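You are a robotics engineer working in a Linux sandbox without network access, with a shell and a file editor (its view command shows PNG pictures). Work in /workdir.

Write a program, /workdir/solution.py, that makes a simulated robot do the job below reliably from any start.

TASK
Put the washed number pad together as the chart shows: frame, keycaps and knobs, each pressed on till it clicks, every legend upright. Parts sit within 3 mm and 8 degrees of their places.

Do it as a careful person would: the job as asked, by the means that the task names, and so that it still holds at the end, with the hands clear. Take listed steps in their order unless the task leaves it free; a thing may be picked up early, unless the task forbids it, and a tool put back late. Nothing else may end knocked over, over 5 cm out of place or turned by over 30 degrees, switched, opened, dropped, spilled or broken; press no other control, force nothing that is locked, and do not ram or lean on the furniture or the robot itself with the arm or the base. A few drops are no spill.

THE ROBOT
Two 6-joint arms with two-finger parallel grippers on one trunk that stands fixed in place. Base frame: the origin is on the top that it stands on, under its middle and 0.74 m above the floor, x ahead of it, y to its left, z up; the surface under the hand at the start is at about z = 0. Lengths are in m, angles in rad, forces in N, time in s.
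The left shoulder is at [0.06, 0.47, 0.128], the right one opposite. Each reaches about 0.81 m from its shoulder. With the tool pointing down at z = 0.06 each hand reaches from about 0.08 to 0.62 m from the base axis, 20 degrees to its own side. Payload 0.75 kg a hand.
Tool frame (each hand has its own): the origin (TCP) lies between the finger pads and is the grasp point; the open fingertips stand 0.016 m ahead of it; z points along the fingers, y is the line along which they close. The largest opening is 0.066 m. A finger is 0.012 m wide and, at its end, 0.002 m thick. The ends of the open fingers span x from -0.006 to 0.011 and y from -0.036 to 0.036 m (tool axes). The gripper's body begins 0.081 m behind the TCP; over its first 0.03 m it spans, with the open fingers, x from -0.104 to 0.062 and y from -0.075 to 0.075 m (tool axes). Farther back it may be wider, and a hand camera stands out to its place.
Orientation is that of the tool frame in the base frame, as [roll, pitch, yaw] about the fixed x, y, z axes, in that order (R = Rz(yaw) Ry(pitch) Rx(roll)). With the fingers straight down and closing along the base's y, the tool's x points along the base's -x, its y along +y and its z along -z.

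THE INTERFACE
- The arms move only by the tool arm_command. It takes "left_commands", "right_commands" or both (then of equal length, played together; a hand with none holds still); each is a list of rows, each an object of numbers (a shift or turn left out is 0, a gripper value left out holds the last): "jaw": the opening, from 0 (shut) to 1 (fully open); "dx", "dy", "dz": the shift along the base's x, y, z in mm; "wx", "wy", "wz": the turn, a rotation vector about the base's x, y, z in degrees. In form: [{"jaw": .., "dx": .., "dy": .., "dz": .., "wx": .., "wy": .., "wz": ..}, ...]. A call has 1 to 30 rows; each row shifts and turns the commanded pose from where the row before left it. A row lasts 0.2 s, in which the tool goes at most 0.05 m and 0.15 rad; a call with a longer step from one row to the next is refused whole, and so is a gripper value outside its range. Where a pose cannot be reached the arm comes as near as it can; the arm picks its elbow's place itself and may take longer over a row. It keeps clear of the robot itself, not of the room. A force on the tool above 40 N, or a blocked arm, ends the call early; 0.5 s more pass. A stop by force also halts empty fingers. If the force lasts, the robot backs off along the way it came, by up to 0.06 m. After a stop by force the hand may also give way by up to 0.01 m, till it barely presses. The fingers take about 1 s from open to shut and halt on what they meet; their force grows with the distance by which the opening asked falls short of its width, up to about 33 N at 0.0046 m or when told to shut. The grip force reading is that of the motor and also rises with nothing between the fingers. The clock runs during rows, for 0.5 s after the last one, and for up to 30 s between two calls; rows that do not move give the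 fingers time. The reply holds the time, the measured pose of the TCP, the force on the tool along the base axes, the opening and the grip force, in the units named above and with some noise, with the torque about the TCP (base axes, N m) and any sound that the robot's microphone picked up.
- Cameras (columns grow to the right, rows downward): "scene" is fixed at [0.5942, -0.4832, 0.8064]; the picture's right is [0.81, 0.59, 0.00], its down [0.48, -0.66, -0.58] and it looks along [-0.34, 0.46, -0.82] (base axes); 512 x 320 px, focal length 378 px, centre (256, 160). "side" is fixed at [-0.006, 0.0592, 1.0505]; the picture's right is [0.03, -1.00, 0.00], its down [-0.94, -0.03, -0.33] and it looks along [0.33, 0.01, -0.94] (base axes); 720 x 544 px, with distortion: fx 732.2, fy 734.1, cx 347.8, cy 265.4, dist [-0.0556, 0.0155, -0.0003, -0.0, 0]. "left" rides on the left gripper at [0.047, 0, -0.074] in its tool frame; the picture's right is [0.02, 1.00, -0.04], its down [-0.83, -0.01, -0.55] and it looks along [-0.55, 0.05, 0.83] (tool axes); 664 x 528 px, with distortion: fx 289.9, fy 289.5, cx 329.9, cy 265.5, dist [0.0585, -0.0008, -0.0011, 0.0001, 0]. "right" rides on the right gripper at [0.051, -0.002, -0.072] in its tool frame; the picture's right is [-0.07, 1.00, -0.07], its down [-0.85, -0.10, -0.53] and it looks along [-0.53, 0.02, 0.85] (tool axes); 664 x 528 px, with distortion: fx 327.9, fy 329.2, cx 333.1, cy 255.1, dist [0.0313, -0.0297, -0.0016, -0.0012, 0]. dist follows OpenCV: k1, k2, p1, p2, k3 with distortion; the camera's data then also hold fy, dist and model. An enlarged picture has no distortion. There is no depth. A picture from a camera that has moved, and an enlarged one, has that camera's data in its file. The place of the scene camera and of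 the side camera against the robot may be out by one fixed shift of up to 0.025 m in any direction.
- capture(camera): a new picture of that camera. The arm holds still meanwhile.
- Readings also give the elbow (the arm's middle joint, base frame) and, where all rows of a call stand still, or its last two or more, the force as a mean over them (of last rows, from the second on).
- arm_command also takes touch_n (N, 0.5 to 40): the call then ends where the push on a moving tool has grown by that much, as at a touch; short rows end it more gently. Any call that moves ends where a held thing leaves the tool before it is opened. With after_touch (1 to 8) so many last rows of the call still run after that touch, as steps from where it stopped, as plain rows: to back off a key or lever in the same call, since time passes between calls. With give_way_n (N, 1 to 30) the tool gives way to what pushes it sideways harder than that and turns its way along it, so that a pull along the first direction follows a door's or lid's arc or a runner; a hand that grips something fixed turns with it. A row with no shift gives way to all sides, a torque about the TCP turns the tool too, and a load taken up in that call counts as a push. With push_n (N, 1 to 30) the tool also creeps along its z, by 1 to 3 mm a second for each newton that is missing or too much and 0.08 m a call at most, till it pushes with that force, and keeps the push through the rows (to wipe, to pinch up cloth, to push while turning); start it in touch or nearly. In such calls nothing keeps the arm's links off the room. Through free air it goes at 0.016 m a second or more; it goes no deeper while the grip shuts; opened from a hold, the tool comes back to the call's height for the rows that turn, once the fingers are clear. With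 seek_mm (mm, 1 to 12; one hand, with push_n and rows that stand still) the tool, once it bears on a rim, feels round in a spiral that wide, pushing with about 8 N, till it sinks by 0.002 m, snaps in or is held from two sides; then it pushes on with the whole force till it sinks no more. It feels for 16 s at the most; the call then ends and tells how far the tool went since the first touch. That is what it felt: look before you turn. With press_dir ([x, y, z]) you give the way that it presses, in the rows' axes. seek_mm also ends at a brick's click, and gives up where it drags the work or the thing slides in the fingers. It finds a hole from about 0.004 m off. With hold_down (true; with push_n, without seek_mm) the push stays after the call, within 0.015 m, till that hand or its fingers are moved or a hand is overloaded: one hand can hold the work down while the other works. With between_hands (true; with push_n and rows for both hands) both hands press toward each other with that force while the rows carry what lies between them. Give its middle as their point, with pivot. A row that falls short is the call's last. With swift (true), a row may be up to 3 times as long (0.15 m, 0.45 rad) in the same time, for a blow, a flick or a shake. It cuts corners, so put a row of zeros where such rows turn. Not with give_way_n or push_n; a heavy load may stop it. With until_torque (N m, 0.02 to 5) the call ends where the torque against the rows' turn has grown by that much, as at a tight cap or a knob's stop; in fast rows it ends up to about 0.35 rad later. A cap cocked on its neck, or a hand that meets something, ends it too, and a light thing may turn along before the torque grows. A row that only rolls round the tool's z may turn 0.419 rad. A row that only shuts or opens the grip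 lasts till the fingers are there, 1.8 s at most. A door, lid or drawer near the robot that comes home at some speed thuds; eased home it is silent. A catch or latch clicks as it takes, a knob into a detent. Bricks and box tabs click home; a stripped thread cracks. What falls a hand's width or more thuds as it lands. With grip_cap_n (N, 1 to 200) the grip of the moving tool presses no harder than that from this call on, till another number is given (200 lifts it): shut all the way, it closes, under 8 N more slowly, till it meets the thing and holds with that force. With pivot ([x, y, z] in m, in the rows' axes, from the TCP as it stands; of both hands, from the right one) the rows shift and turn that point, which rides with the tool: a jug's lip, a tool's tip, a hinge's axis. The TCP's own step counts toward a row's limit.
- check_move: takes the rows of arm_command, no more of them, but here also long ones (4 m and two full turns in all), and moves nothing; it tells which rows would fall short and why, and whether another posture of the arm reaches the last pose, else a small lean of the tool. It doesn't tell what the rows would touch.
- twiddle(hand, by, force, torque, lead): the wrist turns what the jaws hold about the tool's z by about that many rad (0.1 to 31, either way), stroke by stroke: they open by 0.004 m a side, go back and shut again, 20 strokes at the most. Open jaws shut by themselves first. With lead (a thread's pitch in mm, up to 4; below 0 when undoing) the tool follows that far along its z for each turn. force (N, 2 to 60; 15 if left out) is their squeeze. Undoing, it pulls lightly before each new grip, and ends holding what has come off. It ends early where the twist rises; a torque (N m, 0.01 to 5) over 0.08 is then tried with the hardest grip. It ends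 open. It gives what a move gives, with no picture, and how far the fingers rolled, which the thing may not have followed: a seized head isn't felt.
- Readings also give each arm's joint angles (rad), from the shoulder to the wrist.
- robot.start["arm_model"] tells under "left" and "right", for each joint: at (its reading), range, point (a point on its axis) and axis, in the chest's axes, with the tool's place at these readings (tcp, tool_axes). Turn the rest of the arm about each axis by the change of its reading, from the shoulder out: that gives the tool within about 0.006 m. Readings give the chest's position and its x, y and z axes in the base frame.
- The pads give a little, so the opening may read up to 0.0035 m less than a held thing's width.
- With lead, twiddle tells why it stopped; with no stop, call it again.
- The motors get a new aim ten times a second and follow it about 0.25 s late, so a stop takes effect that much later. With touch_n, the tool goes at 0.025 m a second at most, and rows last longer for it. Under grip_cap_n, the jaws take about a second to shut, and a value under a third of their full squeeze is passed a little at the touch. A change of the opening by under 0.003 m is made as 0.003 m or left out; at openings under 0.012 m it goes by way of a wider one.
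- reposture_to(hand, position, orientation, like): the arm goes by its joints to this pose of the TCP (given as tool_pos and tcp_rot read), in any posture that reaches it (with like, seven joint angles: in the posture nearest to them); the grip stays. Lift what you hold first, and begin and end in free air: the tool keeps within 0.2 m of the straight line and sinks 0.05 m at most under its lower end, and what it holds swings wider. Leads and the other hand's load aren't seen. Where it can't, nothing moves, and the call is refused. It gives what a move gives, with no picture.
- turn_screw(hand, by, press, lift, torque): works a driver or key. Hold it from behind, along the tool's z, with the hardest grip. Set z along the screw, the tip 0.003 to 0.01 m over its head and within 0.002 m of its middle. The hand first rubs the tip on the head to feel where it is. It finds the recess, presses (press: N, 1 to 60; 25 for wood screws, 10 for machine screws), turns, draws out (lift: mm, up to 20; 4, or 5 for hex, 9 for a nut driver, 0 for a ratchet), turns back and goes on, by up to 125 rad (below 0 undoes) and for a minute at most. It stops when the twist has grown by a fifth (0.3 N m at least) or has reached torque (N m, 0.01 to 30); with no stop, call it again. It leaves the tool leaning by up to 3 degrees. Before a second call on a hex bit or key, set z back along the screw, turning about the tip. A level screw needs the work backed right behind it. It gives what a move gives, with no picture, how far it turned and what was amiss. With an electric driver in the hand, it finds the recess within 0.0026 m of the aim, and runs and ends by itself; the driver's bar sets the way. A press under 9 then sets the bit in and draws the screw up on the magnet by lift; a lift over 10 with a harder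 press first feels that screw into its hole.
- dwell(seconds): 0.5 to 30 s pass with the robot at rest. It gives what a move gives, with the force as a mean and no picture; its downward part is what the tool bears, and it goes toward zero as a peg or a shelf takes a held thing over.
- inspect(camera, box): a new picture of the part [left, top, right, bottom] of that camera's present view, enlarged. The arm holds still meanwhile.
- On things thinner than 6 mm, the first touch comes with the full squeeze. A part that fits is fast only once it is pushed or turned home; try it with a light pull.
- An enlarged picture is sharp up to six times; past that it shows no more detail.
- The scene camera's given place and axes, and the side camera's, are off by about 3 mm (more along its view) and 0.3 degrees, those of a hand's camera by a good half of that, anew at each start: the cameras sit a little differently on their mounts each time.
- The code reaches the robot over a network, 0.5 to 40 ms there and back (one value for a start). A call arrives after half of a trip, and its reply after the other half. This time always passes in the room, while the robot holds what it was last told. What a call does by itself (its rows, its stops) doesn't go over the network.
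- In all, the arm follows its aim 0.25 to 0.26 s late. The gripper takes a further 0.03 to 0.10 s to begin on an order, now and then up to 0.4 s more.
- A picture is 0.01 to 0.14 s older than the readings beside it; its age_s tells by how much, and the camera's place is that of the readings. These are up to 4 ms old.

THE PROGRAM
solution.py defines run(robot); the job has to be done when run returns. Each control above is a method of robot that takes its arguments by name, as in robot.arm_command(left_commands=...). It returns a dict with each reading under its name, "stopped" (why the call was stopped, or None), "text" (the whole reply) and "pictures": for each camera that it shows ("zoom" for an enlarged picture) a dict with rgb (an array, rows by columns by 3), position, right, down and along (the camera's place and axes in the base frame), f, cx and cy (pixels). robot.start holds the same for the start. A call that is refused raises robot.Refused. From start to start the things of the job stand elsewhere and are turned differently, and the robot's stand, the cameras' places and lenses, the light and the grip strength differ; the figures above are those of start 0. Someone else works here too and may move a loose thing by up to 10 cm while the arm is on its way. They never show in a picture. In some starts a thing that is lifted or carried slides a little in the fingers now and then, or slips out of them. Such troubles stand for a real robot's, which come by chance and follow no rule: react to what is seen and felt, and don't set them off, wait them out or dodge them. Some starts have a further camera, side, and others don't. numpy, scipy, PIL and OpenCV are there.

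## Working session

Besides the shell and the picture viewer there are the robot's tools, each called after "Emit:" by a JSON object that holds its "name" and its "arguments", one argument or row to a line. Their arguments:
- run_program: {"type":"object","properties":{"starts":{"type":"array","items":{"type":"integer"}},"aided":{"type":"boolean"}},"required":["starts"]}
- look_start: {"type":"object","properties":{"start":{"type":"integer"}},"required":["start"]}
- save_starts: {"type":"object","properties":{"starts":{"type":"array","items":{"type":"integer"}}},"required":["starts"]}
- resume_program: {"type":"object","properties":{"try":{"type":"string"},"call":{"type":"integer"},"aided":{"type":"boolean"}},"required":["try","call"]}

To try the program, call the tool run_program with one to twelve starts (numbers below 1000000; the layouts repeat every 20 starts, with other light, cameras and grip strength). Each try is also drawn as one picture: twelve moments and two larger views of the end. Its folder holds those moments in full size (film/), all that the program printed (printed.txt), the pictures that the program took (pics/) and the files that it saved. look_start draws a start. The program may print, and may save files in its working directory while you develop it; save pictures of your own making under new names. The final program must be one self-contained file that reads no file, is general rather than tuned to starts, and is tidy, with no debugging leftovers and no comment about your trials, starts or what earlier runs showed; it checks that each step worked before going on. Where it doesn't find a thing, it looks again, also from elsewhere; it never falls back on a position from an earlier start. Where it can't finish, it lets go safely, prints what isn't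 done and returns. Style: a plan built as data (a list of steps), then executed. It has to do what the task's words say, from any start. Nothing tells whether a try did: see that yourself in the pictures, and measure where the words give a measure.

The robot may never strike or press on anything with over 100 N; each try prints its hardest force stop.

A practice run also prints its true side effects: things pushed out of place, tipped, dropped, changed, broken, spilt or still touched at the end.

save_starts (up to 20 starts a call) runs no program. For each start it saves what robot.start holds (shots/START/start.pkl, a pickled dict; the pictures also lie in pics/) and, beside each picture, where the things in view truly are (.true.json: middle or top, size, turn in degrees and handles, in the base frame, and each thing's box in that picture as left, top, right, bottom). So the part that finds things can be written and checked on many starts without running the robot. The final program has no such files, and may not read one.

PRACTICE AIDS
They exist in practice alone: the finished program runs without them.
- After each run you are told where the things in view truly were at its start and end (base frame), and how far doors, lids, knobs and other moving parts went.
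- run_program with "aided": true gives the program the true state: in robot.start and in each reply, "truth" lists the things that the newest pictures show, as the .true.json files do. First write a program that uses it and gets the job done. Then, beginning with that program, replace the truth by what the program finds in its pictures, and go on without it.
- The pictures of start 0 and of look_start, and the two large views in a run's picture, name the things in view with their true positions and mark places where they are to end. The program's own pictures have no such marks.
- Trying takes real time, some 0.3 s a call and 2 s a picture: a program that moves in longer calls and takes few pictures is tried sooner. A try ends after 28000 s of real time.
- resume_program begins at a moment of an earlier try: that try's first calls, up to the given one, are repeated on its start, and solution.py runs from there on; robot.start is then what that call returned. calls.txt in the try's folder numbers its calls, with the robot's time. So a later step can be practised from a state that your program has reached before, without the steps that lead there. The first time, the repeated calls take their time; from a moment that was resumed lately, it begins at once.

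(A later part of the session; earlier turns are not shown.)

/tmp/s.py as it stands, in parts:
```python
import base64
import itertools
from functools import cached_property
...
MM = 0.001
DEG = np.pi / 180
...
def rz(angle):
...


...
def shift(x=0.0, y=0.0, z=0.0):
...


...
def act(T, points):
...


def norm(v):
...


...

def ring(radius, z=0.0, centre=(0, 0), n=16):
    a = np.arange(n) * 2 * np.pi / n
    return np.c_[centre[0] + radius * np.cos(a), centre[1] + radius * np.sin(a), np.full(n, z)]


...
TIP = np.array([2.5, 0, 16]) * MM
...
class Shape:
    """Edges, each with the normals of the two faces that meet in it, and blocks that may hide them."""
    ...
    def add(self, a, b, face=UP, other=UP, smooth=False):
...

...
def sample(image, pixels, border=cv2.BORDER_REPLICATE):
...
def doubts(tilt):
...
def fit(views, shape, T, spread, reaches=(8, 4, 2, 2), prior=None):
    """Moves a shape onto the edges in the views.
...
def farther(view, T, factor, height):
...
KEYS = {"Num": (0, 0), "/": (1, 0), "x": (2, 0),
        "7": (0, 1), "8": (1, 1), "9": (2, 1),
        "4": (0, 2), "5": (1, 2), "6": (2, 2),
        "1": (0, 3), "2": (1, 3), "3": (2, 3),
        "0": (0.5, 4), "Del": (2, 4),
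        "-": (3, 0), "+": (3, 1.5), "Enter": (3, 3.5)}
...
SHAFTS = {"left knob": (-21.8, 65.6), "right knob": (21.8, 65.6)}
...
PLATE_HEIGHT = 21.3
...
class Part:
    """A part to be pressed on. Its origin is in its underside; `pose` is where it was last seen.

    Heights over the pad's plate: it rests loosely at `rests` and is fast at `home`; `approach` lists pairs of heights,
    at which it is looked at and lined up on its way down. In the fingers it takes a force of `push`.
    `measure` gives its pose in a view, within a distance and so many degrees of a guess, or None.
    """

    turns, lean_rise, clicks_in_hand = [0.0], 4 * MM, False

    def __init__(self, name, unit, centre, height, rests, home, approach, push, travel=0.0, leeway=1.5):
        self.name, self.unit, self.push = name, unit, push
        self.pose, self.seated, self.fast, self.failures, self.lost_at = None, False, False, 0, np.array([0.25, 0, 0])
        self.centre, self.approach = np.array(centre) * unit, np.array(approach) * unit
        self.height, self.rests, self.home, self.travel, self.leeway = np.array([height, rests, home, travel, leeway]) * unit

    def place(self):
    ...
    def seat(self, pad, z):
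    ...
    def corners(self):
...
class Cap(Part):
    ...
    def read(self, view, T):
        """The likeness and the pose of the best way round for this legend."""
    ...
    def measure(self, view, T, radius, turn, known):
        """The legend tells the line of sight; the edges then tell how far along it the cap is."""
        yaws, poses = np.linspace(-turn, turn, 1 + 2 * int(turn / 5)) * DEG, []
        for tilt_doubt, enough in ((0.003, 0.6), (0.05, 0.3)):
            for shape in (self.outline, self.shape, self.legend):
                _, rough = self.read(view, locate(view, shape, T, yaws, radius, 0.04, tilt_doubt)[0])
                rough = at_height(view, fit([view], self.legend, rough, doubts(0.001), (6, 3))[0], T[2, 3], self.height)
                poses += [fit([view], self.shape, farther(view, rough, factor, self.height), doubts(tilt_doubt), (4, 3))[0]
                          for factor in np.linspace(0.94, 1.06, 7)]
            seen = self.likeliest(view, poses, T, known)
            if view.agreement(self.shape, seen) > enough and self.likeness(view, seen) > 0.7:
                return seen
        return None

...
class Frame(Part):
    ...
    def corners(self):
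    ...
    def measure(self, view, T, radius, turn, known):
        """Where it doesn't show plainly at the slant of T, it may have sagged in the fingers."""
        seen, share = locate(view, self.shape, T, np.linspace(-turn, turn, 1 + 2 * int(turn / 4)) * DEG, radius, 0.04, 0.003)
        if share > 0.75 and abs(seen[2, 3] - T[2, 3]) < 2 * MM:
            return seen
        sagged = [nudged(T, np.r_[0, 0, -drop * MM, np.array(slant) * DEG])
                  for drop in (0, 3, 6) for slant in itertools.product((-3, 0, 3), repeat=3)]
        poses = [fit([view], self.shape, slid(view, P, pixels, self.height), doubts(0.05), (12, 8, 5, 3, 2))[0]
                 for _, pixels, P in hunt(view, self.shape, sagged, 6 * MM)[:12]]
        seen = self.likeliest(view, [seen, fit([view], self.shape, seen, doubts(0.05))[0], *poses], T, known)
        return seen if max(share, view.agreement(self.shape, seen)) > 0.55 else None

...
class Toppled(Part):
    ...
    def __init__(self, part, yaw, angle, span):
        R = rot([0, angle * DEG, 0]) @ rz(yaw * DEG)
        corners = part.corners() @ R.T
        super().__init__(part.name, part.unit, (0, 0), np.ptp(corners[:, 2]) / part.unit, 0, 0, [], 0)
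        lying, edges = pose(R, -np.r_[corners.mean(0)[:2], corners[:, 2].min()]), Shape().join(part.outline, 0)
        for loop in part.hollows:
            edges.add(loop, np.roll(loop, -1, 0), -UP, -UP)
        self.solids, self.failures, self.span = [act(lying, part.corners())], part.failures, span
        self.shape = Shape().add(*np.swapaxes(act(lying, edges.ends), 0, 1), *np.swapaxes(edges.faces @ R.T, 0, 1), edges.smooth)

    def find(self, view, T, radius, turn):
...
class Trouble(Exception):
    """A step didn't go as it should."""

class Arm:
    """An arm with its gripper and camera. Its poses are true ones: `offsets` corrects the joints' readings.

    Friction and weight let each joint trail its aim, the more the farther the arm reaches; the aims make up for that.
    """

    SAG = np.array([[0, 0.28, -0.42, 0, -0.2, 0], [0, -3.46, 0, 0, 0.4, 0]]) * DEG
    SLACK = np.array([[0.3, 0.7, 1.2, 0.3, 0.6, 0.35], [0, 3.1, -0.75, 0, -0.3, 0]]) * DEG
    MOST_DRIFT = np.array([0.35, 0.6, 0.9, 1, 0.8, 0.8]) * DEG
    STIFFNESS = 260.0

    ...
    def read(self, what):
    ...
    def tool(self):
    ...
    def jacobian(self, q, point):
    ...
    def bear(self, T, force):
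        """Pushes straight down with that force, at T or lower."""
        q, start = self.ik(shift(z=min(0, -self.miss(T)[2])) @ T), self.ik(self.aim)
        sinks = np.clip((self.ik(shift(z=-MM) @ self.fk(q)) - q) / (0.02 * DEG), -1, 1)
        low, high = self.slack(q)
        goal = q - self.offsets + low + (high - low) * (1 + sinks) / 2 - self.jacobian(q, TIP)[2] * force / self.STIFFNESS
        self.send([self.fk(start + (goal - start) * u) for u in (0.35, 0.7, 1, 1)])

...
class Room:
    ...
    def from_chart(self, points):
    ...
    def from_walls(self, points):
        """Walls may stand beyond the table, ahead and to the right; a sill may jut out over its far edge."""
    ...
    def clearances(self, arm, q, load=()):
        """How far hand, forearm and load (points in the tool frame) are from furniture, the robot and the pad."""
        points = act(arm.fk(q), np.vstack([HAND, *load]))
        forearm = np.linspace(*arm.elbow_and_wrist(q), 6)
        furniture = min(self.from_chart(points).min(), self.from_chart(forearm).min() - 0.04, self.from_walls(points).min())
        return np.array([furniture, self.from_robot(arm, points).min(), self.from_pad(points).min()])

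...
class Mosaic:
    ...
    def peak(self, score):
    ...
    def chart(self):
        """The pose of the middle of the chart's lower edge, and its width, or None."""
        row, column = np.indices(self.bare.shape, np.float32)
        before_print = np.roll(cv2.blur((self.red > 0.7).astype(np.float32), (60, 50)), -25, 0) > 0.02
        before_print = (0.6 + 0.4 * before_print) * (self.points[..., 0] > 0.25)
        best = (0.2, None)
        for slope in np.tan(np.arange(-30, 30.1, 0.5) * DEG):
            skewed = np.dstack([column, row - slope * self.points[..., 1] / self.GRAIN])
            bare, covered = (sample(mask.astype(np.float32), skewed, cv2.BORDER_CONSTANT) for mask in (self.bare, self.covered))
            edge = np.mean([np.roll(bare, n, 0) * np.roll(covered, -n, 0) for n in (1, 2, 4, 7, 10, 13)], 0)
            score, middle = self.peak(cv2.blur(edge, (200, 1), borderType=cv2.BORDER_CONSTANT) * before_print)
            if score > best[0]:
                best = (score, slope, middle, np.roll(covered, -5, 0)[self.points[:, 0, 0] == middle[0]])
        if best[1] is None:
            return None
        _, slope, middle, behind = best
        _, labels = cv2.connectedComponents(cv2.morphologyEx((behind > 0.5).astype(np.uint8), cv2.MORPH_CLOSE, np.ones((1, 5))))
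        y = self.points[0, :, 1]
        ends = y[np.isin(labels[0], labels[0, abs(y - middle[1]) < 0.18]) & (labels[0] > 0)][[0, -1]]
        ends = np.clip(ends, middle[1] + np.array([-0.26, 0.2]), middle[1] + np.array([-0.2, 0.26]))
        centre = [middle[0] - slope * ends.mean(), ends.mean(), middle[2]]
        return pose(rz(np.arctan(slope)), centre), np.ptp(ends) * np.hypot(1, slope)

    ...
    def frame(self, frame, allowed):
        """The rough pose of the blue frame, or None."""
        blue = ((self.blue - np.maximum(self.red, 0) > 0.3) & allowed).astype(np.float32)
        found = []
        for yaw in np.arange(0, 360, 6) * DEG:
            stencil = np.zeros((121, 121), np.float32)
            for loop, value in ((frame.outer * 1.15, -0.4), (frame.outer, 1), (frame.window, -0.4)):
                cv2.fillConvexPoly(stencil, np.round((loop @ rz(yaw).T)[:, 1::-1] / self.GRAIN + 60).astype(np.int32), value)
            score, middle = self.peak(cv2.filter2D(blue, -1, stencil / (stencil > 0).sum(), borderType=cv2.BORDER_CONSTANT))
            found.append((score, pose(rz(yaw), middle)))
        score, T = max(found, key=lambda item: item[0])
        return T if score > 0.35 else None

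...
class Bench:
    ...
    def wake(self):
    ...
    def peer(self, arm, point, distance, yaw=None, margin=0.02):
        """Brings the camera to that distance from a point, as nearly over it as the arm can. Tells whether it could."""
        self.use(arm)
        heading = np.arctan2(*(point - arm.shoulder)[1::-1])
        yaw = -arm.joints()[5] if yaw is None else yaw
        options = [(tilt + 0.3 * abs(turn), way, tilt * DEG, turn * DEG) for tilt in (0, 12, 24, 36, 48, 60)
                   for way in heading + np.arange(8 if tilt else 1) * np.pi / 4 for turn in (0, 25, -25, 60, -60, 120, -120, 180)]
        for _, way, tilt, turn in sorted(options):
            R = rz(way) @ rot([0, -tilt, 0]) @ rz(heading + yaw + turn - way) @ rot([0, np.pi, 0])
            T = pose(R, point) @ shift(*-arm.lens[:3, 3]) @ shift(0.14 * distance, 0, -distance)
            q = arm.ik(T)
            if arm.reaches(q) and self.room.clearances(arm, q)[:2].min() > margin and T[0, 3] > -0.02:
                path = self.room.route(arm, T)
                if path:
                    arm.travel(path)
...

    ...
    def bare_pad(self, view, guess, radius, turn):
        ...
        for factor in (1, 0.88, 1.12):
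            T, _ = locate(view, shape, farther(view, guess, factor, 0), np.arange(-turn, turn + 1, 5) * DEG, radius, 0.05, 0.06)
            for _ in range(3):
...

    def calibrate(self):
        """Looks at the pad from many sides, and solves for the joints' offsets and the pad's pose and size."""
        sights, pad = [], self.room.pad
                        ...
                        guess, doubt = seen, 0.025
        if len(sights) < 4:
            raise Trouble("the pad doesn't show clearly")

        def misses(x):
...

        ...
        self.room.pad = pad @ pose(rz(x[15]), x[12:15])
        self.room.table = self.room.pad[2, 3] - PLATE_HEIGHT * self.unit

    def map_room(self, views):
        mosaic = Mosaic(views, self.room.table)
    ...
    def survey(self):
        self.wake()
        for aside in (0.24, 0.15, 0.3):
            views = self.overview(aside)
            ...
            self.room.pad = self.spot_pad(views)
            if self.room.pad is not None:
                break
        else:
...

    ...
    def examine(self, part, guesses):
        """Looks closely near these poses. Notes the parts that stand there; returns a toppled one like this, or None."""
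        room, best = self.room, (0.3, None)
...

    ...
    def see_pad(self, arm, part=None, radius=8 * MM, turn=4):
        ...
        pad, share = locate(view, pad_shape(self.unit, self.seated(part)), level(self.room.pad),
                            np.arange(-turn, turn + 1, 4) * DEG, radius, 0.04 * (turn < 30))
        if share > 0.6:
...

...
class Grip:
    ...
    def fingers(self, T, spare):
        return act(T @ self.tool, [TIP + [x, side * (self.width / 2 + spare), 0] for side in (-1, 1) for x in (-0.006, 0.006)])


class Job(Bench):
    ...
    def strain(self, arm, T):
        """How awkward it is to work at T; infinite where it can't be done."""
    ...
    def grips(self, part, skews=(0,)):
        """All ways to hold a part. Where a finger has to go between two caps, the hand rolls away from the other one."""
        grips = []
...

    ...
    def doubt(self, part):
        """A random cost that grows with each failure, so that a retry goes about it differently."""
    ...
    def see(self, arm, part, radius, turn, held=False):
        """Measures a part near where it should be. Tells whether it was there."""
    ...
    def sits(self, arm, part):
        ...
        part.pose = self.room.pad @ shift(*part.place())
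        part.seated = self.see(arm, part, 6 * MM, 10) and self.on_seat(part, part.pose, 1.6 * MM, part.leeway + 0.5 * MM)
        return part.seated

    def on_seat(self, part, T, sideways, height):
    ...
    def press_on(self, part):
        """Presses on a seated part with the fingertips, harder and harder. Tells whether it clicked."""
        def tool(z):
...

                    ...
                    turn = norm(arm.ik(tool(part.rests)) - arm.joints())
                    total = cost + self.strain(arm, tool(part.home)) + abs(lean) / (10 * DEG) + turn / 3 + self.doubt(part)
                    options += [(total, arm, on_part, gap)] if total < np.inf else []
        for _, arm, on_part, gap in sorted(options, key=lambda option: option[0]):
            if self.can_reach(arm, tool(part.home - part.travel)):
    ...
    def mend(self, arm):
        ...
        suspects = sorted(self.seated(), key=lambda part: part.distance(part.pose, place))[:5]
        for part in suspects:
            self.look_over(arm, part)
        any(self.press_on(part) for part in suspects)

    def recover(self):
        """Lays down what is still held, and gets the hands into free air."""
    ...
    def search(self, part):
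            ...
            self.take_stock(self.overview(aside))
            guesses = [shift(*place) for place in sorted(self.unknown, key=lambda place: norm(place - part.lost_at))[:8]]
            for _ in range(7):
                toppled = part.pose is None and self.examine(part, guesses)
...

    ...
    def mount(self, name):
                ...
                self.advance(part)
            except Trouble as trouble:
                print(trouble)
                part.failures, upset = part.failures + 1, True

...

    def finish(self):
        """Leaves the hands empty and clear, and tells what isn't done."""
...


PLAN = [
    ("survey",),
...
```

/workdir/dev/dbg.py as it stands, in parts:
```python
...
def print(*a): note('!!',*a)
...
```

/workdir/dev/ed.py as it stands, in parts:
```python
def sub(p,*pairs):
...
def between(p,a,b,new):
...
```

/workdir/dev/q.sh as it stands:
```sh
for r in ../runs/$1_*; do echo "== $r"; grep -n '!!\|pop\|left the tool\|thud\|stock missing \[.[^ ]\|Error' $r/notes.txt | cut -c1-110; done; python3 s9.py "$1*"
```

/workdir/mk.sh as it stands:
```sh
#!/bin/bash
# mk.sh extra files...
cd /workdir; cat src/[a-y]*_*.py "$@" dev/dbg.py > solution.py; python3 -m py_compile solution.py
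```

```bash
cd /workdir/dev && rm -rf src_v7; cp -r ../src src_v7; head -8 ../src/d_arm.py; cat > /tmp/e.py <<'EOF'
from ed import *
sub('src/a_geom.py','import base64\n','''"""Puts the number pad together: frame, keycaps and knobs, each pressed on till it clicks.

The hand cameras find everything by its edges, and tell the caps and their way round by the legends. Views of the pad
correct the joints' readings. Each part is measured again in the fingers, lined up with the pad and pressed home.
PLAN, at the end, lists the steps.
"""

import base64
''','def ring(radius','''def fan(turn, step):
    """Angles to both sides of zero, up to `turn` degrees and about `step` degrees apart."""
    return np.linspace(-turn, turn, 1 + 2 * int(turn / step)) * DEG


def ring(radius''')
sub('src/d_aparts.py',
'''        self.height, self.rests, self.home, self.travel, self.leeway = np.array([height, rests, home, travel, leeway]) * unit
''','''        self.height, self.rests, self.home = height * unit, rests * unit, home * unit
        self.travel, self.leeway = travel * unit, leeway * unit
''',
'''In the fingers it takes a force of `push`.
''','''In the fingers it takes a force of `push`.
    Its seat gives by `travel`; stopped more than `leeway` too high, it has missed the seat.
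''',
'np.linspace(-turn, turn, 1 + 2 * int(turn / 5)) * DEG, []','fan(turn, 5), []',
'''                poses += [fit([view], self.shape, farther(view, rough, factor, self.height), doubts(tilt_doubt), (4, 3))[0]
                          for factor in np.linspace(0.94, 1.06, 7)]
''','''                guesses = [farther(view, rough, factor, self.height) for factor in np.linspace(0.94, 1.06, 7)]
                poses += [fit([view], self.shape, guess, doubts(tilt_doubt), (4, 3))[0] for guess in guesses]
''',
'np.linspace(-turn, turn, 1 + 2 * int(turn / 4)) * DEG','fan(turn, 4)',
'np.linspace(-turn, turn, 1 + 2 * int(turn / 5)) * DEG','fan(turn, 5)',
'''        self.shape = Shape().add(*np.swapaxes(act(lying, edges.ends), 0, 1), *np.swapaxes(edges.faces @ R.T, 0, 1), edges.smooth)
''','''        ends, faces = np.swapaxes(act(lying, edges.ends), 0, 1), np.swapaxes(edges.faces @ R.T, 0, 1)
        self.shape = Shape().add(*ends, *faces, edges.smooth)
''')
sub('src/d_arm.py','''        goal = q - self.offsets + low + (high - low) * (1 + sinks) / 2 - self.jacobian(q, TIP)[2] * force / self.STIFFNESS
''','''        strain = self.jacobian(q, TIP)[2] * force / self.STIFFNESS
        goal = q - self.offsets + low + (high - low) * (1 + sinks) / 2 - strain
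''','''\n\nclass Arm:''','''\n
# A picture that shows nothing of use may also upset the numerics.
SETBACKS = (Trouble, ValueError, IndexError, cv2.error)


class Arm:''')
sub('src/e_room.py','''        furniture = min(self.from_chart(points).min(), self.from_chart(forearm).min() - 0.04, self.from_walls(points).min())
''','''        furniture = np.r_[self.from_chart(points), self.from_chart(forearm) - 0.04, self.from_walls(points)].min()
''')
sub('src/f_survey.py','''            bare, covered = (sample(mask.astype(np.float32), skewed, cv2.BORDER_CONSTANT) for mask in (self.bare, self.covered))
''','''            bare, covered = (sample(mask.astype(np.float32), skewed, cv2.BORDER_CONSTANT)
                             for mask in (self.bare, self.covered))
''','''        _, labels = cv2.connectedComponents(cv2.morphologyEx((behind > 0.5).astype(np.uint8), cv2.MORPH_CLOSE, np.ones((1, 5))))
''','''        behind = cv2.morphologyEx((behind > 0.5).astype(np.uint8), cv2.MORPH_CLOSE, np.ones((1, 5)))
        _, labels = cv2.connectedComponents(behind)
''','''                cv2.fillConvexPoly(stencil, np.round((loop @ rz(yaw).T)[:, 1::-1] / self.GRAIN + 60).astype(np.int32), value)
            score, middle = self.peak(cv2.filter2D(blue, -1, stencil / (stencil > 0).sum(), borderType=cv2.BORDER_CONSTANT))
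''','''                corners = np.round((loop @ rz(yaw).T)[:, 1::-1] / self.GRAIN + 60)
                cv2.fillConvexPoly(stencil, corners.astype(np.int32), value)
            match = cv2.filter2D(blue, -1, stencil / (stencil > 0).sum(), borderType=cv2.BORDER_CONSTANT)
            score, middle = self.peak(match)
''')
sub('src/g_bench.py',''' * np.pi / 4 for turn in (0, 25''',''' * np.pi / 4
                   for turn in (0, 25''',
'np.arange(-turn, turn + 1, 5) * DEG','fan(turn, 5)',
'np.arange(-turn, turn + 1, 4) * DEG','fan(turn, 4)',
'''"""Looks closely near these poses. Notes the parts that stand there; returns a toppled one like this, or None."""''',
'''"""Looks closely near these poses, noting the parts that stand there. Returns a toppled one, or None."""''',
'''"""Looks at the pad from many sides, and solves for the joints' offsets and the pad's pose and size."""''',
'''"""Solves views from many sides for the joints' offsets and the pad's pose and size. Tells whether it could."""''',
'''        if len(sights) < 4:
            raise Trouble("the pad doesn't show clearly")
''','''            if sum(sight[0] == number for sight in sights) < 2:
                return False
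''','''self.room.pad[2, 3] - PLATE_HEIGHT * self.unit
''','''self.room.pad[2, 3] - PLATE_HEIGHT * self.unit
        return True
''','''        self.wake()
''','','''            if self.room.pad is not None:
                break''','''            if self.room.pad is not None and self.calibrate():
                break''')
sub('src/h_job.py','''        return act(T @ self.tool, [TIP + [x, side * (self.width / 2 + spare), 0] for side in (-1, 1) for x in (-0.006, 0.006)])
''','''        half = self.width / 2 + spare
        return act(T @ self.tool, [TIP + [x, y, 0] for y in (-half, half) for x in (-6 * MM, 6 * MM)])
''','Where a finger has to go between two caps, the hand','Where a finger goes between two caps, the hand',
'''        part.seated = self.see(arm, part, 6 * MM, 10) and self.on_seat(''','''        seen = self.see(arm, part, 6 * MM, 10)
        part.seated = seen and self.on_seat(''',
'''                    total = cost + self.strain(arm, tool(part.home)) + abs(lean) / (10 * DEG) + turn / 3 + self.doubt(part)
                    options += [(total, arm, on_part, gap)] if total < np.inf else []
''','''                    total = cost + self.strain(arm, tool(part.home)) + abs(lean) / (10 * DEG) + turn / 3
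                    options += [(total + self.doubt(part), arm, on_part, gap)] if total < np.inf else []
''','''            guesses = [shift(*place) for place in sorted(self.unknown, key=lambda place: norm(place - part.lost_at))[:8]]
''','''            self.unknown.sort(key=lambda place: norm(place - part.lost_at))
            guesses = [shift(*place) for place in self.unknown[:8]]
''','''            except Trouble as trouble:
                print(trouble)
                part.failures''','''            except SETBACKS as setback:
                print(setback)
                part.failures''','''            except Trouble as trouble:
                print(trouble)
        undone''','''            except SETBACKS as setback:
                print(setback)
        undone''','''        any(self.press_on(part) for part in suspects)
''','''        for part in suspects:
            if self.press_on(part):
                return
''','''    def finish(self):''','''    def carry_out(self, step, *arguments):
        """Does a step of the plan; after a setback, once more."""
        try:
            getattr(self, step)(*arguments)
        except SETBACKS:
            self.recover()
            getattr(self, step)(*arguments)

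    def finish(self):''')
between('src/i_run.py','PLAN = [',None,'''# ---------------------------------------------------------------- the plan

PLAN = [
    ("wake",),
    ("survey",),
    ("mount", "frame"),
    ("require", "frame"),
    *(("mount", key) for key in KEYS),
    ("check", list(KEYS)),
    *(("mount", knob) for knob in SHAFTS),
    ("check", ["frame", *SHAFTS]),
]


def run(robot):
    job = Job(robot)
    try:
        for step in PLAN:
            job.carry_out(*step)
    except SETBACKS as setback:
        print(setback)
    finally:
        job.finish()
''')
EOF
PYTHONPATH=. python3 /tmp/e.py; cd ..; grep -n '.\{121,\}' src/*.py | cut -c1-160; cat src/[a-y]*_*.py > /tmp/s.py; python3 - <<'EOF'
import ast,re
s=open('/tmp/s.py').read(); t=ast.parse(s)
names=set()
for n in ast.walk(t):
    if isinstance(n,(ast.FunctionDef,ast.ClassDef)): names.add(n.name)
    if isinstance(n,ast.Name) and isinstance(n.ctx,ast.Store): names.add(n.id)
    if isinstance(n,ast.Attribute) and isinstance(n.ctx,ast.Store): names.add(n.attr)
used={n.id for n in ast.walk(t) if isinstance(n,ast.Name) and isinstance(n.ctx,ast.Load)}|{n.attr for n in ast.walk(t) if isinstance(n,ast.Attribute) and isinstance(n.ctx,ast.Load)}
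print(names-used)
for f in ast.walk(t):
    if isinstance(f,ast.FunctionDef):
        st={n.id for n in ast.walk(f) if isinstance(n,ast.Name) and isinstance(n.ctx,ast.Store)}|{a.arg for a in f.args.args}
        ld={n.id for n in ast.walk(f) if isinstance(n,ast.Name) and isinstance(n.ctx,ast.Load)}
        if st-ld-{'_','self'}: print(f.name,st-ld-{'_','self'})
print(len(s.split('\n')), re.findall(r'\n\n\n\n+.*',s))
EOF
```

```text
# ---------------------------------------------------------------- an arm

class Trouble(Exception):
    """A step didn't go as it should."""


class Arm:
    """An arm with its gripper and camera. Its poses are true ones: `offsets` corrects the joints' readings.
{'check', '_', 'require', 'survey', 'run', 'wake'}
measure {'known', 'turn'}
measure {'known'}
1902 []
```

```bash
cd /workdir && bash mk.sh
```

```text
(no output)
```

Emit:
{"name": "run_program", "arguments": {
  "starts": [53,54,55,56,61,63,77,65]
}}

```text
start 53: the program ran to its end; ended at 1253 s after 1041 calls; force stops 1, the hardest at 40 N; side effects: none; picture: runs/032_start53/film.png
truly, at the start (base frame, m): number pad middle [0.265, 0.095, 0.018], turned 67.0 degrees; top frame middle [0.397, 0.302, 0.003], turned -2.0 degrees; num lock keycap middle [0.335, 0.419, 0.005], turned 154.0 degrees; times keycap middle [0.243, -0.063, 0.005], turned 101.0 degrees; minus keycap middle [0.335, -0.241, 0.005], turned -167.0 degrees; seven keycap middle [0.028, -0.139, 0.005], turned 55.0 degrees; eight keycap middle [0.196, 0.436, 0.005], turned -159.0 degrees; nine keycap middle [0.429, 0.098, 0.005], turned 86.0 degrees; plus keycap middle [0.233, 0.212, 0.005], turned 16.0 degrees; four keycap middle [0.145, 0.241, 0.005], turned -79.0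 degrees; five keycap middle [0.344, -0.102, 0.005], turned -23.0 degrees; six keycap middle [0.057, 0.204, 0.005], turned 35.0 degrees; one keycap middle [0.18, -0.1, 0.005], turned -132.0 degrees; two keycap middle [0.401, -0.072, 0.005], turned -43.0 degrees; three keycap middle [0.409, 0.153, 0.005], turned 78.0 degrees; enter keycap middle [0.337, -0.316, 0.005], turned 0.0 degrees
truly, at the end (base frame, m): number pad middle [0.261, 0.093, 0.018], turned 67.0 degrees; top frame middle [0.261, 0.093, 0.024], turned 67.0 degrees; num lock keycap middle [0.227, 0.077, 0.033], turned -113.0 degrees; divide keycap middle [0.235, 0.094, 0.033], turned -113.0 degrees; times keycap middle [0.242, 0.112, 0.033], turned -113.0 degrees; minus keycap middle [0.249, 0.129, 0.033], turned -113.0 degrees; seven keycap middle [0.244, 0.07, 0.033], turned -113.0 degrees; nine keycap middle [0.259, 0.104, 0.033], turned -113.0 degrees; plus keycap middle [0.275, 0.118, 0.033], turned -113.0 degrees; four keycap middle [0.262, 0.063, 0.033], turned -113.0 degrees; five keycap middle [0.269, 0.08, 0.033], turned -113.0 degrees; six keycap middle [0.276, 0.097, 0.033], turned -113.0 degrees; one keycap middle [0.279, 0.056, 0.033], turned -113.0 degrees; two keycap middle [0.286, 0.073, 0.033], turned -113.0 degrees; three keycap middle [0.293, 0.09, 0.033], turned -113.0 degrees; enter keycap middle [0.309, 0.103, 0.033], turned -113.0 degrees
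not fast []

start 54: the program ran to its end; ended at 4005 s after 4185 calls; force stops 22, the hardest at 48 N; side effects: none; picture: runs/032_start54/film.png
truly, at the start (base frame, m): number pad middle [0.072, 0.191, 0.012], turned -68.0 degrees; top frame middle [0.35, 0.226, -0.003], turned 10.0 degrees; num lock keycap middle [0.274, -0.099, -0.001], turned -105.0 degrees; divide keycap middle [0.166, -0.343, -0.001], turned 135.0 degrees; times keycap middle [0.089, 0.346, -0.001], turned -34.0 degrees; minus keycap middle [0.261, 0.068, -0.001], turned 24.0 degrees; seven keycap middle [0.262, -0.043, -0.001], turned -84.0 degrees; eight keycap middle [0.101, -0.183, -0.001], turned 149.0 degrees; nine keycap middle [0.242, -0.257, -0.001], turned -74.0 degrees; plus keycap middle [0.03, -0.101, -0.001], turned 125.0 degrees; four keycap middle [0.406, -0.229, -0.001], turned -30.0 degrees; five keycap middle [0.269, -0.17, -0.001], turned 108.0 degrees; six keycap middle [0.195, 0.133, -0.001], turned 139.0 degrees; one keycap middle [0.187, -0.192, -0.001], turned -68.0 degrees; two keycap middle [0.188, 0.226, -0.001], turned 22.0 degrees; three keycap middle [0.456, -0.282, -0.001], turned 37.0 degrees
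truly, at the end (base frame, m): number pad middle [0.074, 0.197, 0.012], turned -69.0 degrees; top frame middle [0.074, 0.197, 0.019], turned -69.0 degrees; num lock keycap middle [0.087, 0.233, 0.027], turned 111.0 degrees; divide keycap middle [0.094, 0.215, 0.027], turned 111.0 degrees; times keycap middle [0.101, 0.198, 0.027], turned 112.0 degrees; minus keycap middle [0.108, 0.18, 0.027], turned 111.0 degrees; seven keycap middle [0.07, 0.226, 0.027], turned 111.0 degrees; eight keycap middle [0.077, 0.208, 0.027], turned 111.0 degrees; nine keycap middle [0.084, 0.191, 0.027], turned 113.0 degrees; plus keycap middle [0.082, 0.169, 0.027], turned 112.0 degrees; four keycap middle [0.052, 0.219, 0.027], turned 111.0 degrees; five keycap middle [0.059, 0.201, 0.027], turned 112.0 degrees; six keycap middle [0.066, 0.184, 0.027], turned 111.0 degrees; one keycap middle [0.034, 0.212, 0.027], turned 112.0 degrees; two keycap middle [0.041, 0.194, 0.027], turned 112.0 degrees; three keycap middle [0.048, 0.177, 0.027], turned 111.0 degrees
not fast []

start 55: the program ran to its end; ended at 1240 s after 1036 calls; force stops 1, the hardest at 40 N; side effects: none; picture: runs/032_start55/film.png
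truly, at the start (base frame, m): number pad middle [0.323, 0.046, 0.011], turned -11.0 degrees; top frame middle [0.372, 0.18, -0.004], turned -98.0 degrees; num lock keycap middle [0.388, -0.098, -0.001], turned 135.0 degrees; divide keycap middle [0.297, -0.303, -0.001], turned -94.0 degrees; times keycap middle [0.438, 0.055, -0.001], turned -143.0 degrees; minus keycap middle [0.242, -0.102, -0.001], turned 4.0 degrees; seven keycap middle [0.324, -0.239, -0.001], turned -158.0 degrees; eight keycap middle [0.219, 0.018, -0.001], turned -136.0 degrees; nine keycap middle [0.46, 0.303, -0.001], turned 139.0 degrees; plus keycap middle [0.154, -0.264, -0.001], turned 17.0 degrees; four keycap middle [0.172, 0.172, -0.001], turned 98.0 degrees; five keycap middle [0.486, 0.19, -0.001], turned -78.0 degrees; six keycap middle [0.223, 0.117, -0.001], turned 171.0 degrees; one keycap middle [0.385, 0.435, -0.001], turned -101.0 degrees; two keycap middle [0.341, -0.332, -0.001], turned -4.0 degrees; three keycap middle [0.168, -0.004, -0.001], turned 83.0 degrees
truly, at the end (base frame, m): number pad middle [0.317, 0.051, 0.011], turned -13.0 degrees; top frame middle [0.317, 0.051, 0.017], turned -13.0 degrees; num lock keycap middle [0.297, 0.081, 0.025], turned 167.0 degrees; divide keycap middle [0.314, 0.077, 0.025], turned 167.0 degrees; times keycap middle [0.332, 0.073, 0.025], turned 167.0 degrees; minus keycap middle [0.349, 0.069, 0.025], turned 168.0 degrees; seven keycap middle [0.293, 0.063, 0.025], turned 167.0 degrees; eight keycap middle [0.31, 0.059, 0.025], turned 167.0 degrees; nine keycap middle [0.328, 0.055, 0.025], turned 167.0 degrees; plus keycap middle [0.343, 0.042, 0.025], turned 167.0 degrees; four keycap middle [0.289, 0.046, 0.025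], turned 167.0 degrees; five keycap middle [0.306, 0.042, 0.025], turned 167.0 degrees; six keycap middle [0.324, 0.038, 0.025], turned 167.0 degrees; one keycap middle [0.285, 0.028, 0.025], turned 166.0 degrees; two keycap middle [0.302, 0.024, 0.025], turned 167.0 degrees; three keycap middle [0.32, 0.02, 0.025], turned 167.0 degrees
not fast []

start 56: the program ran to its end; ended at 1556 s after 1539 calls; force stops 1, the hardest at 40 N; side effects: none; picture: runs/032_start56/film.png
truly, at the start (base frame, m): number pad middle [0.254, -0.015, 0.011], turned -96.0 degrees; top frame middle [0.243, 0.157, -0.004], turned 87.0 degrees; num lock keycap middle [0.163, 0.073, -0.002], turned 122.0 degrees; divide keycap middle [0.083, -0.344, -0.002], turned 168.0 degrees; times keycap middle [0.185, 0.304, -0.002], turned -167.0 degrees; minus keycap middle [0.072, -0.254, -0.002], turned 10.0 degrees; seven keycap middle [0.164, -0.285, -0.002], turned 15.0 degrees; eight keycap middle [0.011, 0.078, -0.002], turned -177.0 degrees; nine keycap middle [0.287, -0.208, -0.002], turned -71.0 degrees; plus keycap middle [0.343, 0.128, -0.002], turned -3.0 degrees; four keycap middle [0.284, -0.161, -0.002], turned -69.0 degrees; five keycap middle [0.295, -0.328, -0.002], turned 112.0 degrees; six keycap middle [0.222, -0.242, -0.002], turned -64.0 degrees; one keycap middle [0.169, -0.213, -0.002], turned 131.0 degrees; two keycap middle [0.151, -0.154, -0.002], turned 70.0 degrees; three keycap middle [0.004, -0.174, -0.002], turned -54.0 degrees
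truly, at the end (base frame, m): number pad middle [0.252, -0.013, 0.011], turned -94.0 degrees; top frame middle [0.252, -0.013, 0.017], turned -94.0 degrees; num lock keycap middle [0.278, 0.013, 0.025], turned 86.0 degrees; divide keycap middle [0.277, -0.005, 0.025], turned 86.0 degrees; times keycap middle [0.276, -0.023, 0.025], turned 86.0 degrees; minus keycap middle [0.274, -0.041, 0.025], turned 86.0 degrees; seven keycap middle [0.26, 0.014, 0.025], turned 86.0 degrees; eight keycap middle [0.259, -0.004, 0.025], turned 86.0 degrees; nine keycap middle [0.258, -0.022, 0.025], turned 86.0 degrees; plus keycap middle [0.248, -0.039, 0.025], turned 87.0 degrees; four keycap middle [0.243, 0.015, 0.025], turned 86.0 degrees; five keycap middle [0.241, -0.003, 0.025], turned 86.0 degrees; six keycap middle [0.24, -0.021, 0.025], turned 86.0 degrees; one keycap middle [0.225, 0.016, 0.025], turned 86.0 degrees; two keycap middle [0.223, -0.002, 0.025], turned 86.0 degrees; three keycap middle [0.222, -0.019, 0.025], turned 86.0 degrees
not fast []

start 61: the program ran to its end; ended at 1370 s after 1138 calls; force stops 2, the hardest at 40 N; side effects: none; picture: runs/032_start61/film.png
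truly, at the start (base frame, m): number pad middle [0.367, -0.011, 0.015], turned -10.0 degrees; top frame middle [0.406, 0.401, 0.0], turned -14.0 degrees; num lock keycap middle [0.262, 0.049, 0.002], turned -66.0 degrees; divide keycap middle [0.274, -0.056, 0.002], turned 76.0 degrees; times keycap middle [0.318, 0.106, 0.002], turned -96.0 degrees; minus keycap middle [0.456, 0.149, 0.002], turned 149.0 degrees; seven keycap middle [0.212, -0.166, 0.002], turned -136.0 degrees; eight keycap middle [0.247, -0.151, 0.002], turned 178.0 degrees; nine keycap middle [0.198, 0.104, 0.002], turned -135.0 degrees; plus keycap middle [0.328, -0.203, 0.002], turned 13.0 degrees; four keycap middle [0.273, 0.092, 0.002], turned -35.0 degrees; five keycap middle [0.278, -0.206, 0.002], turned -163.0 degrees; six keycap middle [0.212, 0.046, 0.002], turned -37.0 degrees; one keycap middle [0.311, -0.114, 0.002], turned 87.0 degrees; two keycap middle [0.236, 0.333, 0.002], turned 63.0 degrees; three keycap middle [0.139, -0.177, 0.002], turned -66.0 degrees
truly, at the end (base frame, m): number pad middle [0.364, -0.009, 0.015], turned -12.0 degrees; top frame middle [0.364, -0.009, 0.021], turned -12.0 degrees; num lock keycap middle [0.342, 0.021, 0.03], turned 168.0 degrees; divide keycap middle [0.36, 0.018, 0.03], turned 168.0 degrees; times keycap middle [0.378, 0.014, 0.03], turned 167.0 degrees; minus keycap middle [0.396, 0.01, 0.03], turned 168.0 degrees; seven keycap middle [0.338, 0.003, 0.03], turned 167.0 degrees; eight keycap middle [0.356, 0.0, 0.03], turned 168.0 degrees; nine keycap middle [0.374, -0.004, 0.03], turned 168.0 degrees; plus keycap middle [0.39, -0.017, 0.03], turned 168.0 degrees; four keycap middle [0.334, -0.015, 0.03], turned 168.0 degrees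; five keycap middle [0.352, -0.018, 0.03], turned 168.0 degrees; six keycap middle [0.37, -0.022, 0.03], turned 168.0 degrees; one keycap middle [0.331, -0.033, 0.03], turned 168.0 degrees; two keycap middle [0.348, -0.036, 0.03], turned 168.0 degrees; three keycap middle [0.366, -0.04, 0.03], turned 168.0 degrees
not fast []

start 63: the program ran to its end; ended at 1606 s after 1431 calls; force stops 2, the hardest at 40 N; side effects: none; picture: runs/032_start63/film.png
truly, at the start (base frame, m): number pad middle [0.405, -0.133, 0.016], turned 14.0 degrees; top frame middle [0.387, 0.088, 0.001], turned -97.0 degrees; num lock keycap middle [0.113, -0.334, 0.003], turned -65.0 degrees; divide keycap middle [0.342, 0.179, 0.003], turned 9.0 degrees; times keycap middle [0.35, -0.411, 0.003], turned -54.0 degrees; minus keycap middle [0.281, 0.192, 0.003], turned 115.0 degrees; seven keycap middle [0.262, -0.067, 0.003], turned -176.0 degrees; eight keycap middle [0.131, 0.304, 0.003], turned -143.0 degrees; nine keycap middle [0.399, -0.241, 0.003], turned 75.0 degrees; plus keycap middle [0.481, -0.105, 0.003], turned 113.0 degrees; four keycap middle [0.42, 0.165, 0.003], turned -27.0 degrees; five keycap middle [0.237, -0.167, 0.003], turned -160.0 degrees; six keycap middle [0.178, 0.182, 0.003], turned -41.0 degrees; one keycap middle [0.44, -0.385, 0.003], turned 37.0 degrees; two keycap middle [0.455, -0.429, 0.003], turned -140.0 degrees; three keycap middle [0.462, 0.154, 0.003], turned -94.0 degrees
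truly, at the end (base frame, m): number pad middle [0.399, -0.134, 0.016], turned 12.0 degrees; top frame middle [0.399, -0.134, 0.022], turned 12.0 degrees; num lock keycap middle [0.368, -0.115, 0.03], turned -169.0 degrees; divide keycap middle [0.386, -0.112, 0.03], turned -169.0 degrees; times keycap middle [0.403, -0.108, 0.03], turned -169.0 degrees; minus keycap middle [0.421, -0.105, 0.03], turned -168.0 degrees; seven keycap middle [0.372, -0.133, 0.03], turned -168.0 degrees; eight keycap middle [0.389, -0.129, 0.03], turned -169.0 degrees; nine keycap middle [0.407, -0.126, 0.03], turned -169.0 degrees; plus keycap middle [0.426, -0.131, 0.03], turned -169.0 degrees; four keycap middle [0.375, -0.15, 0.03], turned -168.0 degrees; five keycap middle [0.393, -0.147, 0.03], turned -168.0 degrees; six keycap middle [0.41, -0.143, 0.03], turned -168.0 degrees; one keycap middle [0.379, -0.168, 0.03], turned -169.0 degrees; two keycap middle [0.396, -0.164, 0.03], turned -169.0 degrees; three keycap middle [0.414, -0.161, 0.03], turned -168.0 degrees
not fast []

start 77: the program ran to its end; ended at 1302 s after 1148 calls; force stops 2, the hardest at 40 N; side effects: none; picture: runs/032_start77/film.png
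truly, at the start (base frame, m): number pad middle [0.355, -0.02, 0.01], turned 83.0 degrees; top frame middle [0.257, 0.216, -0.005], turned -180.0 degrees; num lock keycap middle [0.37, 0.293, -0.003], turned 110.0 degrees; divide keycap middle [0.23, -0.33, -0.003], turned -45.0 degrees; times keycap middle [0.331, -0.12, -0.003], turned 97.0 degrees; minus keycap middle [0.245, -0.009, -0.003], turned 128.0 degrees; seven keycap middle [0.142, -0.024, -0.003], turned -127.0 degrees; eight keycap middle [0.257, -0.424, -0.003], turned 53.0 degrees; nine keycap middle [0.086, -0.07, -0.003], turned -42.0 degrees; plus keycap middle [0.358, -0.169, -0.003], turned -15.0 degrees; four keycap middle [0.176, 0.003, -0.003], turned 30.0 degrees; five keycap middle [0.141, -0.3, -0.003], turned -126.0 degrees; six keycap middle [0.386, 0.186, -0.003], turned -166.0 degrees; one keycap middle [0.142, 0.212, -0.003], turned -41.0 degrees; two keycap middle [0.365, -0.33, -0.003], turned -16.0 degrees; three keycap middle [0.392, 0.366, -0.003], turned 66.0 degrees
truly, at the end (base frame, m): number pad middle [0.353, -0.025, 0.01], turned 80.0 degrees; top frame middle [0.353, -0.025, 0.016], turned 80.0 degrees; num lock keycap middle [0.325, -0.048, 0.024], turned -101.0 degrees; divide keycap middle [0.328, -0.03, 0.024], turned -100.0 degrees; times keycap middle [0.331, -0.012, 0.024], turned -101.0 degrees; minus keycap middle [0.334, 0.005, 0.024], turned -100.0 degrees; seven keycap middle [0.342, -0.051, 0.024], turned -100.0 degrees; eight keycap middle [0.345, -0.033, 0.024], turned -100.0 degrees; nine keycap middle [0.349, -0.015, 0.024], turned -100.0 degrees; plus keycap middle [0.361, 0.001, 0.024], turned -100.0 degrees; four keycap middle [0.36, -0.054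, 0.024], turned -100.0 degrees; five keycap middle [0.363, -0.036, 0.024], turned -100.0 degrees; six keycap middle [0.366, -0.019, 0.024], turned -100.0 degrees; one keycap middle [0.378, -0.057, 0.024], turned -100.0 degrees; two keycap middle [0.381, -0.039, 0.024], turned -100.0 degrees; three keycap middle [0.384, -0.022, 0.024], turned -101.0 degrees
not fast []

start 65: the program ran to its end; ended at 1483 s after 1385 calls; force stops 3, the hardest at 42 N; side effects: none; picture: runs/032_start65/film.png
truly, at the start (base frame, m): number pad middle [0.147, -0.285, 0.012], turned 86.0 degrees; top frame middle [0.459, 0.054, -0.003], turned 76.0 degrees; num lock keycap middle [0.362, -0.067, -0.001], turned -22.0 degrees; divide keycap middle [0.383, -0.133, -0.001], turned 146.0 degrees; times keycap middle [0.385, 0.343, -0.001], turned 123.0 degrees; minus keycap middle [0.266, -0.066, -0.001], turned -27.0 degrees; seven keycap middle [0.427, -0.205, -0.001], turned -159.0 degrees; eight keycap middle [0.377, -0.442, -0.001], turned -12.0 degrees; nine keycap middle [0.033, -0.324, -0.001], turned 129.0 degrees; plus keycap middle [0.239, 0.269, -0.001], turned 152.0 degrees; four keycap middle [0.384, -0.227, -0.001], turned -78.0 degrees; five keycap middle [0.297, -0.154, -0.001], turned -78.0 degrees; six keycap middle [0.258, -0.021, -0.001], turned 53.0 degrees; one keycap middle [0.393, -0.393, -0.001], turned 101.0 degrees; two keycap middle [0.222, 0.104, -0.001], turned 39.0 degrees; three keycap middle [0.312, -0.031, -0.001], turned -104.0 degrees
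truly, at the end (base frame, m): number pad middle [0.142, -0.293, 0.012], turned 84.0 degrees; top frame middle [0.142, -0.293, 0.018], turned 84.0 degrees; num lock keycap middle [0.115, -0.317, 0.026], turned -96.0 degrees; divide keycap middle [0.117, -0.299, 0.026], turned -95.0 degrees; times keycap middle [0.119, -0.281, 0.026], turned -96.0 degrees; minus keycap middle [0.12, -0.264, 0.026], turned -95.0 degrees; seven keycap middle [0.133, -0.319, 0.026], turned -96.0 degrees; eight keycap middle [0.135, -0.301, 0.026], turned -95.0 degrees; nine keycap middle [0.136, -0.283, 0.026], turned -96.0 degrees; plus keycap middle [0.147, -0.266, 0.026], turned -96.0 degrees; four keycap middle [0.151, -0.32, 0.026], turned -95.0 degrees; five keycap middle [0.152, -0.303, 0.026], turned -96.0 degrees; six keycap middle [0.154, -0.285, 0.026], turned -96.0 degrees; one keycap middle [0.168, -0.322, 0.026], turned -95.0 degrees; two keycap middle [0.17, -0.304, 0.026], turned -96.0 degrees; three keycap middle [0.172, -0.287, 0.026], turned -95.0 degrees
not fast []
```

```bash
cd /workdir/dev; bash q.sh 032
```

```text
== ../runs/032_start53
707:[1041] !! The number pad is together.
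== ../runs/032_start54
262:[518] !! x isn't in the hand as it should be
392:[709] !! 8 isn't on its seat
393:[772] stock missing ['8'] s 1.00 unknown [12.0 196.0] [0.2 375.1] [48.5 369.8] [110.6 368.6] [114.7 -573.2
411:[860] stock missing ['8'] s 1.00 unknown [48.1 243.1] [106.7 607.3] [212.8 -564.8] [312.1 -563.4] [55.0 37
421:[874] !! the left arm stopped: stopped in row 4 (left hand): the force on the tool passed its limit at 40 
422:[941] stock missing ['8'] s 1.00 unknown [0.5 376.4] [50.4 368.9] [111.0 368.5] [115.0 -573.6]
436:[1025] stock missing ['8'] s 1.00 unknown [50.3 244.1] [107.5 611.6] [208.0 -565.1] [58.0 371.6] [19.0 559
446:[1039] !! the left arm stopped: stopped in row 4 (left hand): the force on the tool passed its limit at 40
447:[1106] stock missing ['8'] s 1.00 unknown [103.7 367.5] [114.1 -573.4]
453:[1182] stock missing ['8'] s 1.00 unknown [47.2 242.8] [105.2 610.4] [212.4 -565.1] [57.1 371.5] [17.1 561
488:[1227] !! 8 isn't to be seen
489:[1289] stock missing ['8'] s 1.00 unknown [-0.9 376.3] [49.6 369.2] [86.0 615.0] [114.7 -573.2] [112.0 366
507:[1378] stock missing ['8'] s 1.00 unknown [50.1 244.1] [104.8 606.6] [210.3 -565.2] [55.4 372.0] [118.0 -5
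517:[1392] !! the left arm stopped: stopped in row 4 (left hand): the force on the tool passed its limit at 40
548:[1448] !! the left arm stopped: stopped in row 4 (left hand): the force on the tool passed its limit at 40
567:[1502] !! the left arm stopped: stopped in row 3 (left hand): the force on the tool passed its limit at 40
586:[1560] !! the left arm stopped: stopped in row 4 (left hand): the force on the tool passed its limit at 48
610:[1622] !! the left arm stopped: stopped in row 4 (left hand): the force on the tool passed its limit at 40
629:[1678] !! the left arm stopped: stopped in row 3 (left hand): the force on the tool passed its limit at 48
656:[1756] !! the left arm stopped: stopped in row 3 (left hand): the force on the tool passed its limit at 40
675:[1811] !! the left arm stopped: stopped in row 3 (left hand): the force on the tool passed its limit at 41
698:[1883] !! 9 isn't in the hand as it should be
1284:[2897] stock missing ['8'] s 1.00 unknown [86.8 153.1] [101.8 368.6]
1294:[2973] stock missing ['8'] s 1.00 unknown [103.5 611.3] [210.0 -565.9] [55.0 371.2] [17.9 565.1] [234.0 -
1336:[3018] !! no arm can turn 8 upright
1337:[3081] stock missing ['8', 'left knob', 'right knob'] s 1.00 unknown [125.0 167.8] [195.9 51.1] [335.7 37
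1371:[3124] !! no arm can turn 8 upright
1372:[3187] stock missing ['8'] s 1.00 unknown [85.9 152.7] [51.0 366.0] [111.9 368.8] [114.0 -574.0]
1394:[3214] !! no arm can turn 8 upright
1395:[3276] stock missing ['8'] s 1.00 unknown [88.4 153.9] [0.4 374.9] [55.7 368.5]
1421:[3302] !! no arm can turn 8 upright
1422:[3365] stock missing ['8'] s 1.00 unknown [87.2 153.4] [0.6 375.3] [59.4 368.4] [115.0 -573.6]
1436:[3449] stock missing ['8'] s 1.00 unknown [54.3 253.1] [105.0 609.1] [207.8 -566.0] [312.3 -563.2] [56.7 
1446:[3463] !! the left arm stopped: stopped in row 4 (left hand): the force on the tool passed its limit at 4
1447:[3530] stock missing ['8'] s 1.00 unknown [87.6 153.2] [99.0 365.0] [95.5 615.6] [114.7 -573.2]
1461:[3615] stock missing ['8'] s 1.00 unknown [207.3 -565.4] [58.1 371.7] [22.0 557.0] [107.4 607.1] [338.0 -
1467:[3626] !! the left arm stopped: stopped in row 4 (left hand): the force on the tool passed its limit at 4
1468:[3693] stock missing ['8'] s 1.00 unknown [86.4 152.9] [105.4 369.6] [114.7 -573.2]
1478:[3773] stock missing ['8'] s 1.00 unknown [210.3 -564.9] [316.9 -562.5] [56.5 371.8] [110.3 609.4] [231.8
1594:[3935] !! 9 doesn't go onto its seat
1790:[4185] !! The number pad is together.
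== ../runs/032_start55
702:[1036] !! The number pad is together.
== ../runs/032_start56
3:[156] stock missing ['8'] s 0.95 unknown [73.0 -555.5] [238.5 605.7] [59.6 372.9] [9.1 78.8] [9.5 102.7] [82
101:[331] !! the right arm stopped: stopped in row 4 (right hand): the force on the tool passed its limit at 4
877:[1539] !! The number pad is together.
== ../runs/032_start61
51:[214] !! Num isn't where it was
713:[1138] !! The number pad is together.
== ../runs/032_start63
904:[1431] !! The number pad is together.
== ../runs/032_start65
849:[1385] !! The number pad is together.
== ../runs/032_start77
337:[618] !! 2 isn't where it was
729:[1148] !! The number pad is together.
032 53 - |r-18 h5.2/r-0:19S@-1.2 h4.8/r-0:4@-1.1* T6.8
032 54 8 |r0 |l0 h4.7/r3:19S@1.4 h4.7/r3:19S@1.1 h4.7/r2:24S@0.7 T8.0 !! !! !! !! !!
032 54 5 |r0 |l0 h3.7/r0:9@2.5 h4.0/r0:24S@0.4 h4.5/r3:9@2.1 h4.5/r3:24S@1.4 T7.7 T6.8 top:14@-0.1* T5.6
032 54 2 |l0 h4.9/r1:24S@0.6 h4.9/r1:24S@0.6 h5.1/r2:24S@0.5 T7.2 T6.7 top:9@-0.0* T5.4
032 54 0 |l18 |l0 h3.7/r1:9@1.9 h3.7/r1:24@-1.0* T5.3
032 54 Del |l0 h5.5/r2:24S@-1.2 h5.6/r2:29@-0.7 h5.7/r2:29@-0.6 T5.5 T6.7 top:4@0.2* T5.8
032 54 9 |l0 h5.2/r7:9@3.6 h5.2/r6:9@2.9 h5.3/r6:9@3.3 h5.2/r6:9@3.3 h5.2/r6:9@2.2 h5.2/r6:9@2.4 !! |l0 h3.5/r-0:9@2.0 h3.4/r-0:9@2.0 h3.5/r-0:9@1.8 h3.5/r-0:9@1.5 h3.5/r-0:9@1.7 h3.5/r-0:24S@0.7 T7.6 T6.8 top:14@0.2* T4.6
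032 55 8 |l0 h3.8/r-5:24S@0.5 h3.7/r-5:29@-0.2 h3.5/r-4:14@-1.3* T5.4
032 63 8 |l0 |r0 h3.7/r-5:9@2.3 h3.6/r-5:19@-1.2* T4.5
032 63 - |l0 |r0 h2.0/r-1:29@0.0 h1.7/r-1:29@0.0 h2.0/r-1:24S@-1.1 T5.8 T6.7 top:4@0.7* T5.5
032 65 - |r0 h1.0/r1:19S@-0.1 h1.1/r1:24S@-0.6 h1.1/r1:24S@-0.6 T5.4 T6.6 top:None@-0.6* T5.2
032 77 7 |r0 h3.8/r-0:29@0.9 h3.8/r0:14@-2.1* T5.3
032 77 2 |r0 !! |r0 h4.2/r-4:9@2.5 h4.3/r-4:19@-1.1* T5.6
032 77 Del |r0 h3.7/r-5:24S@-1.6 h3.8/r-5:4@-1.3* T5.5
```

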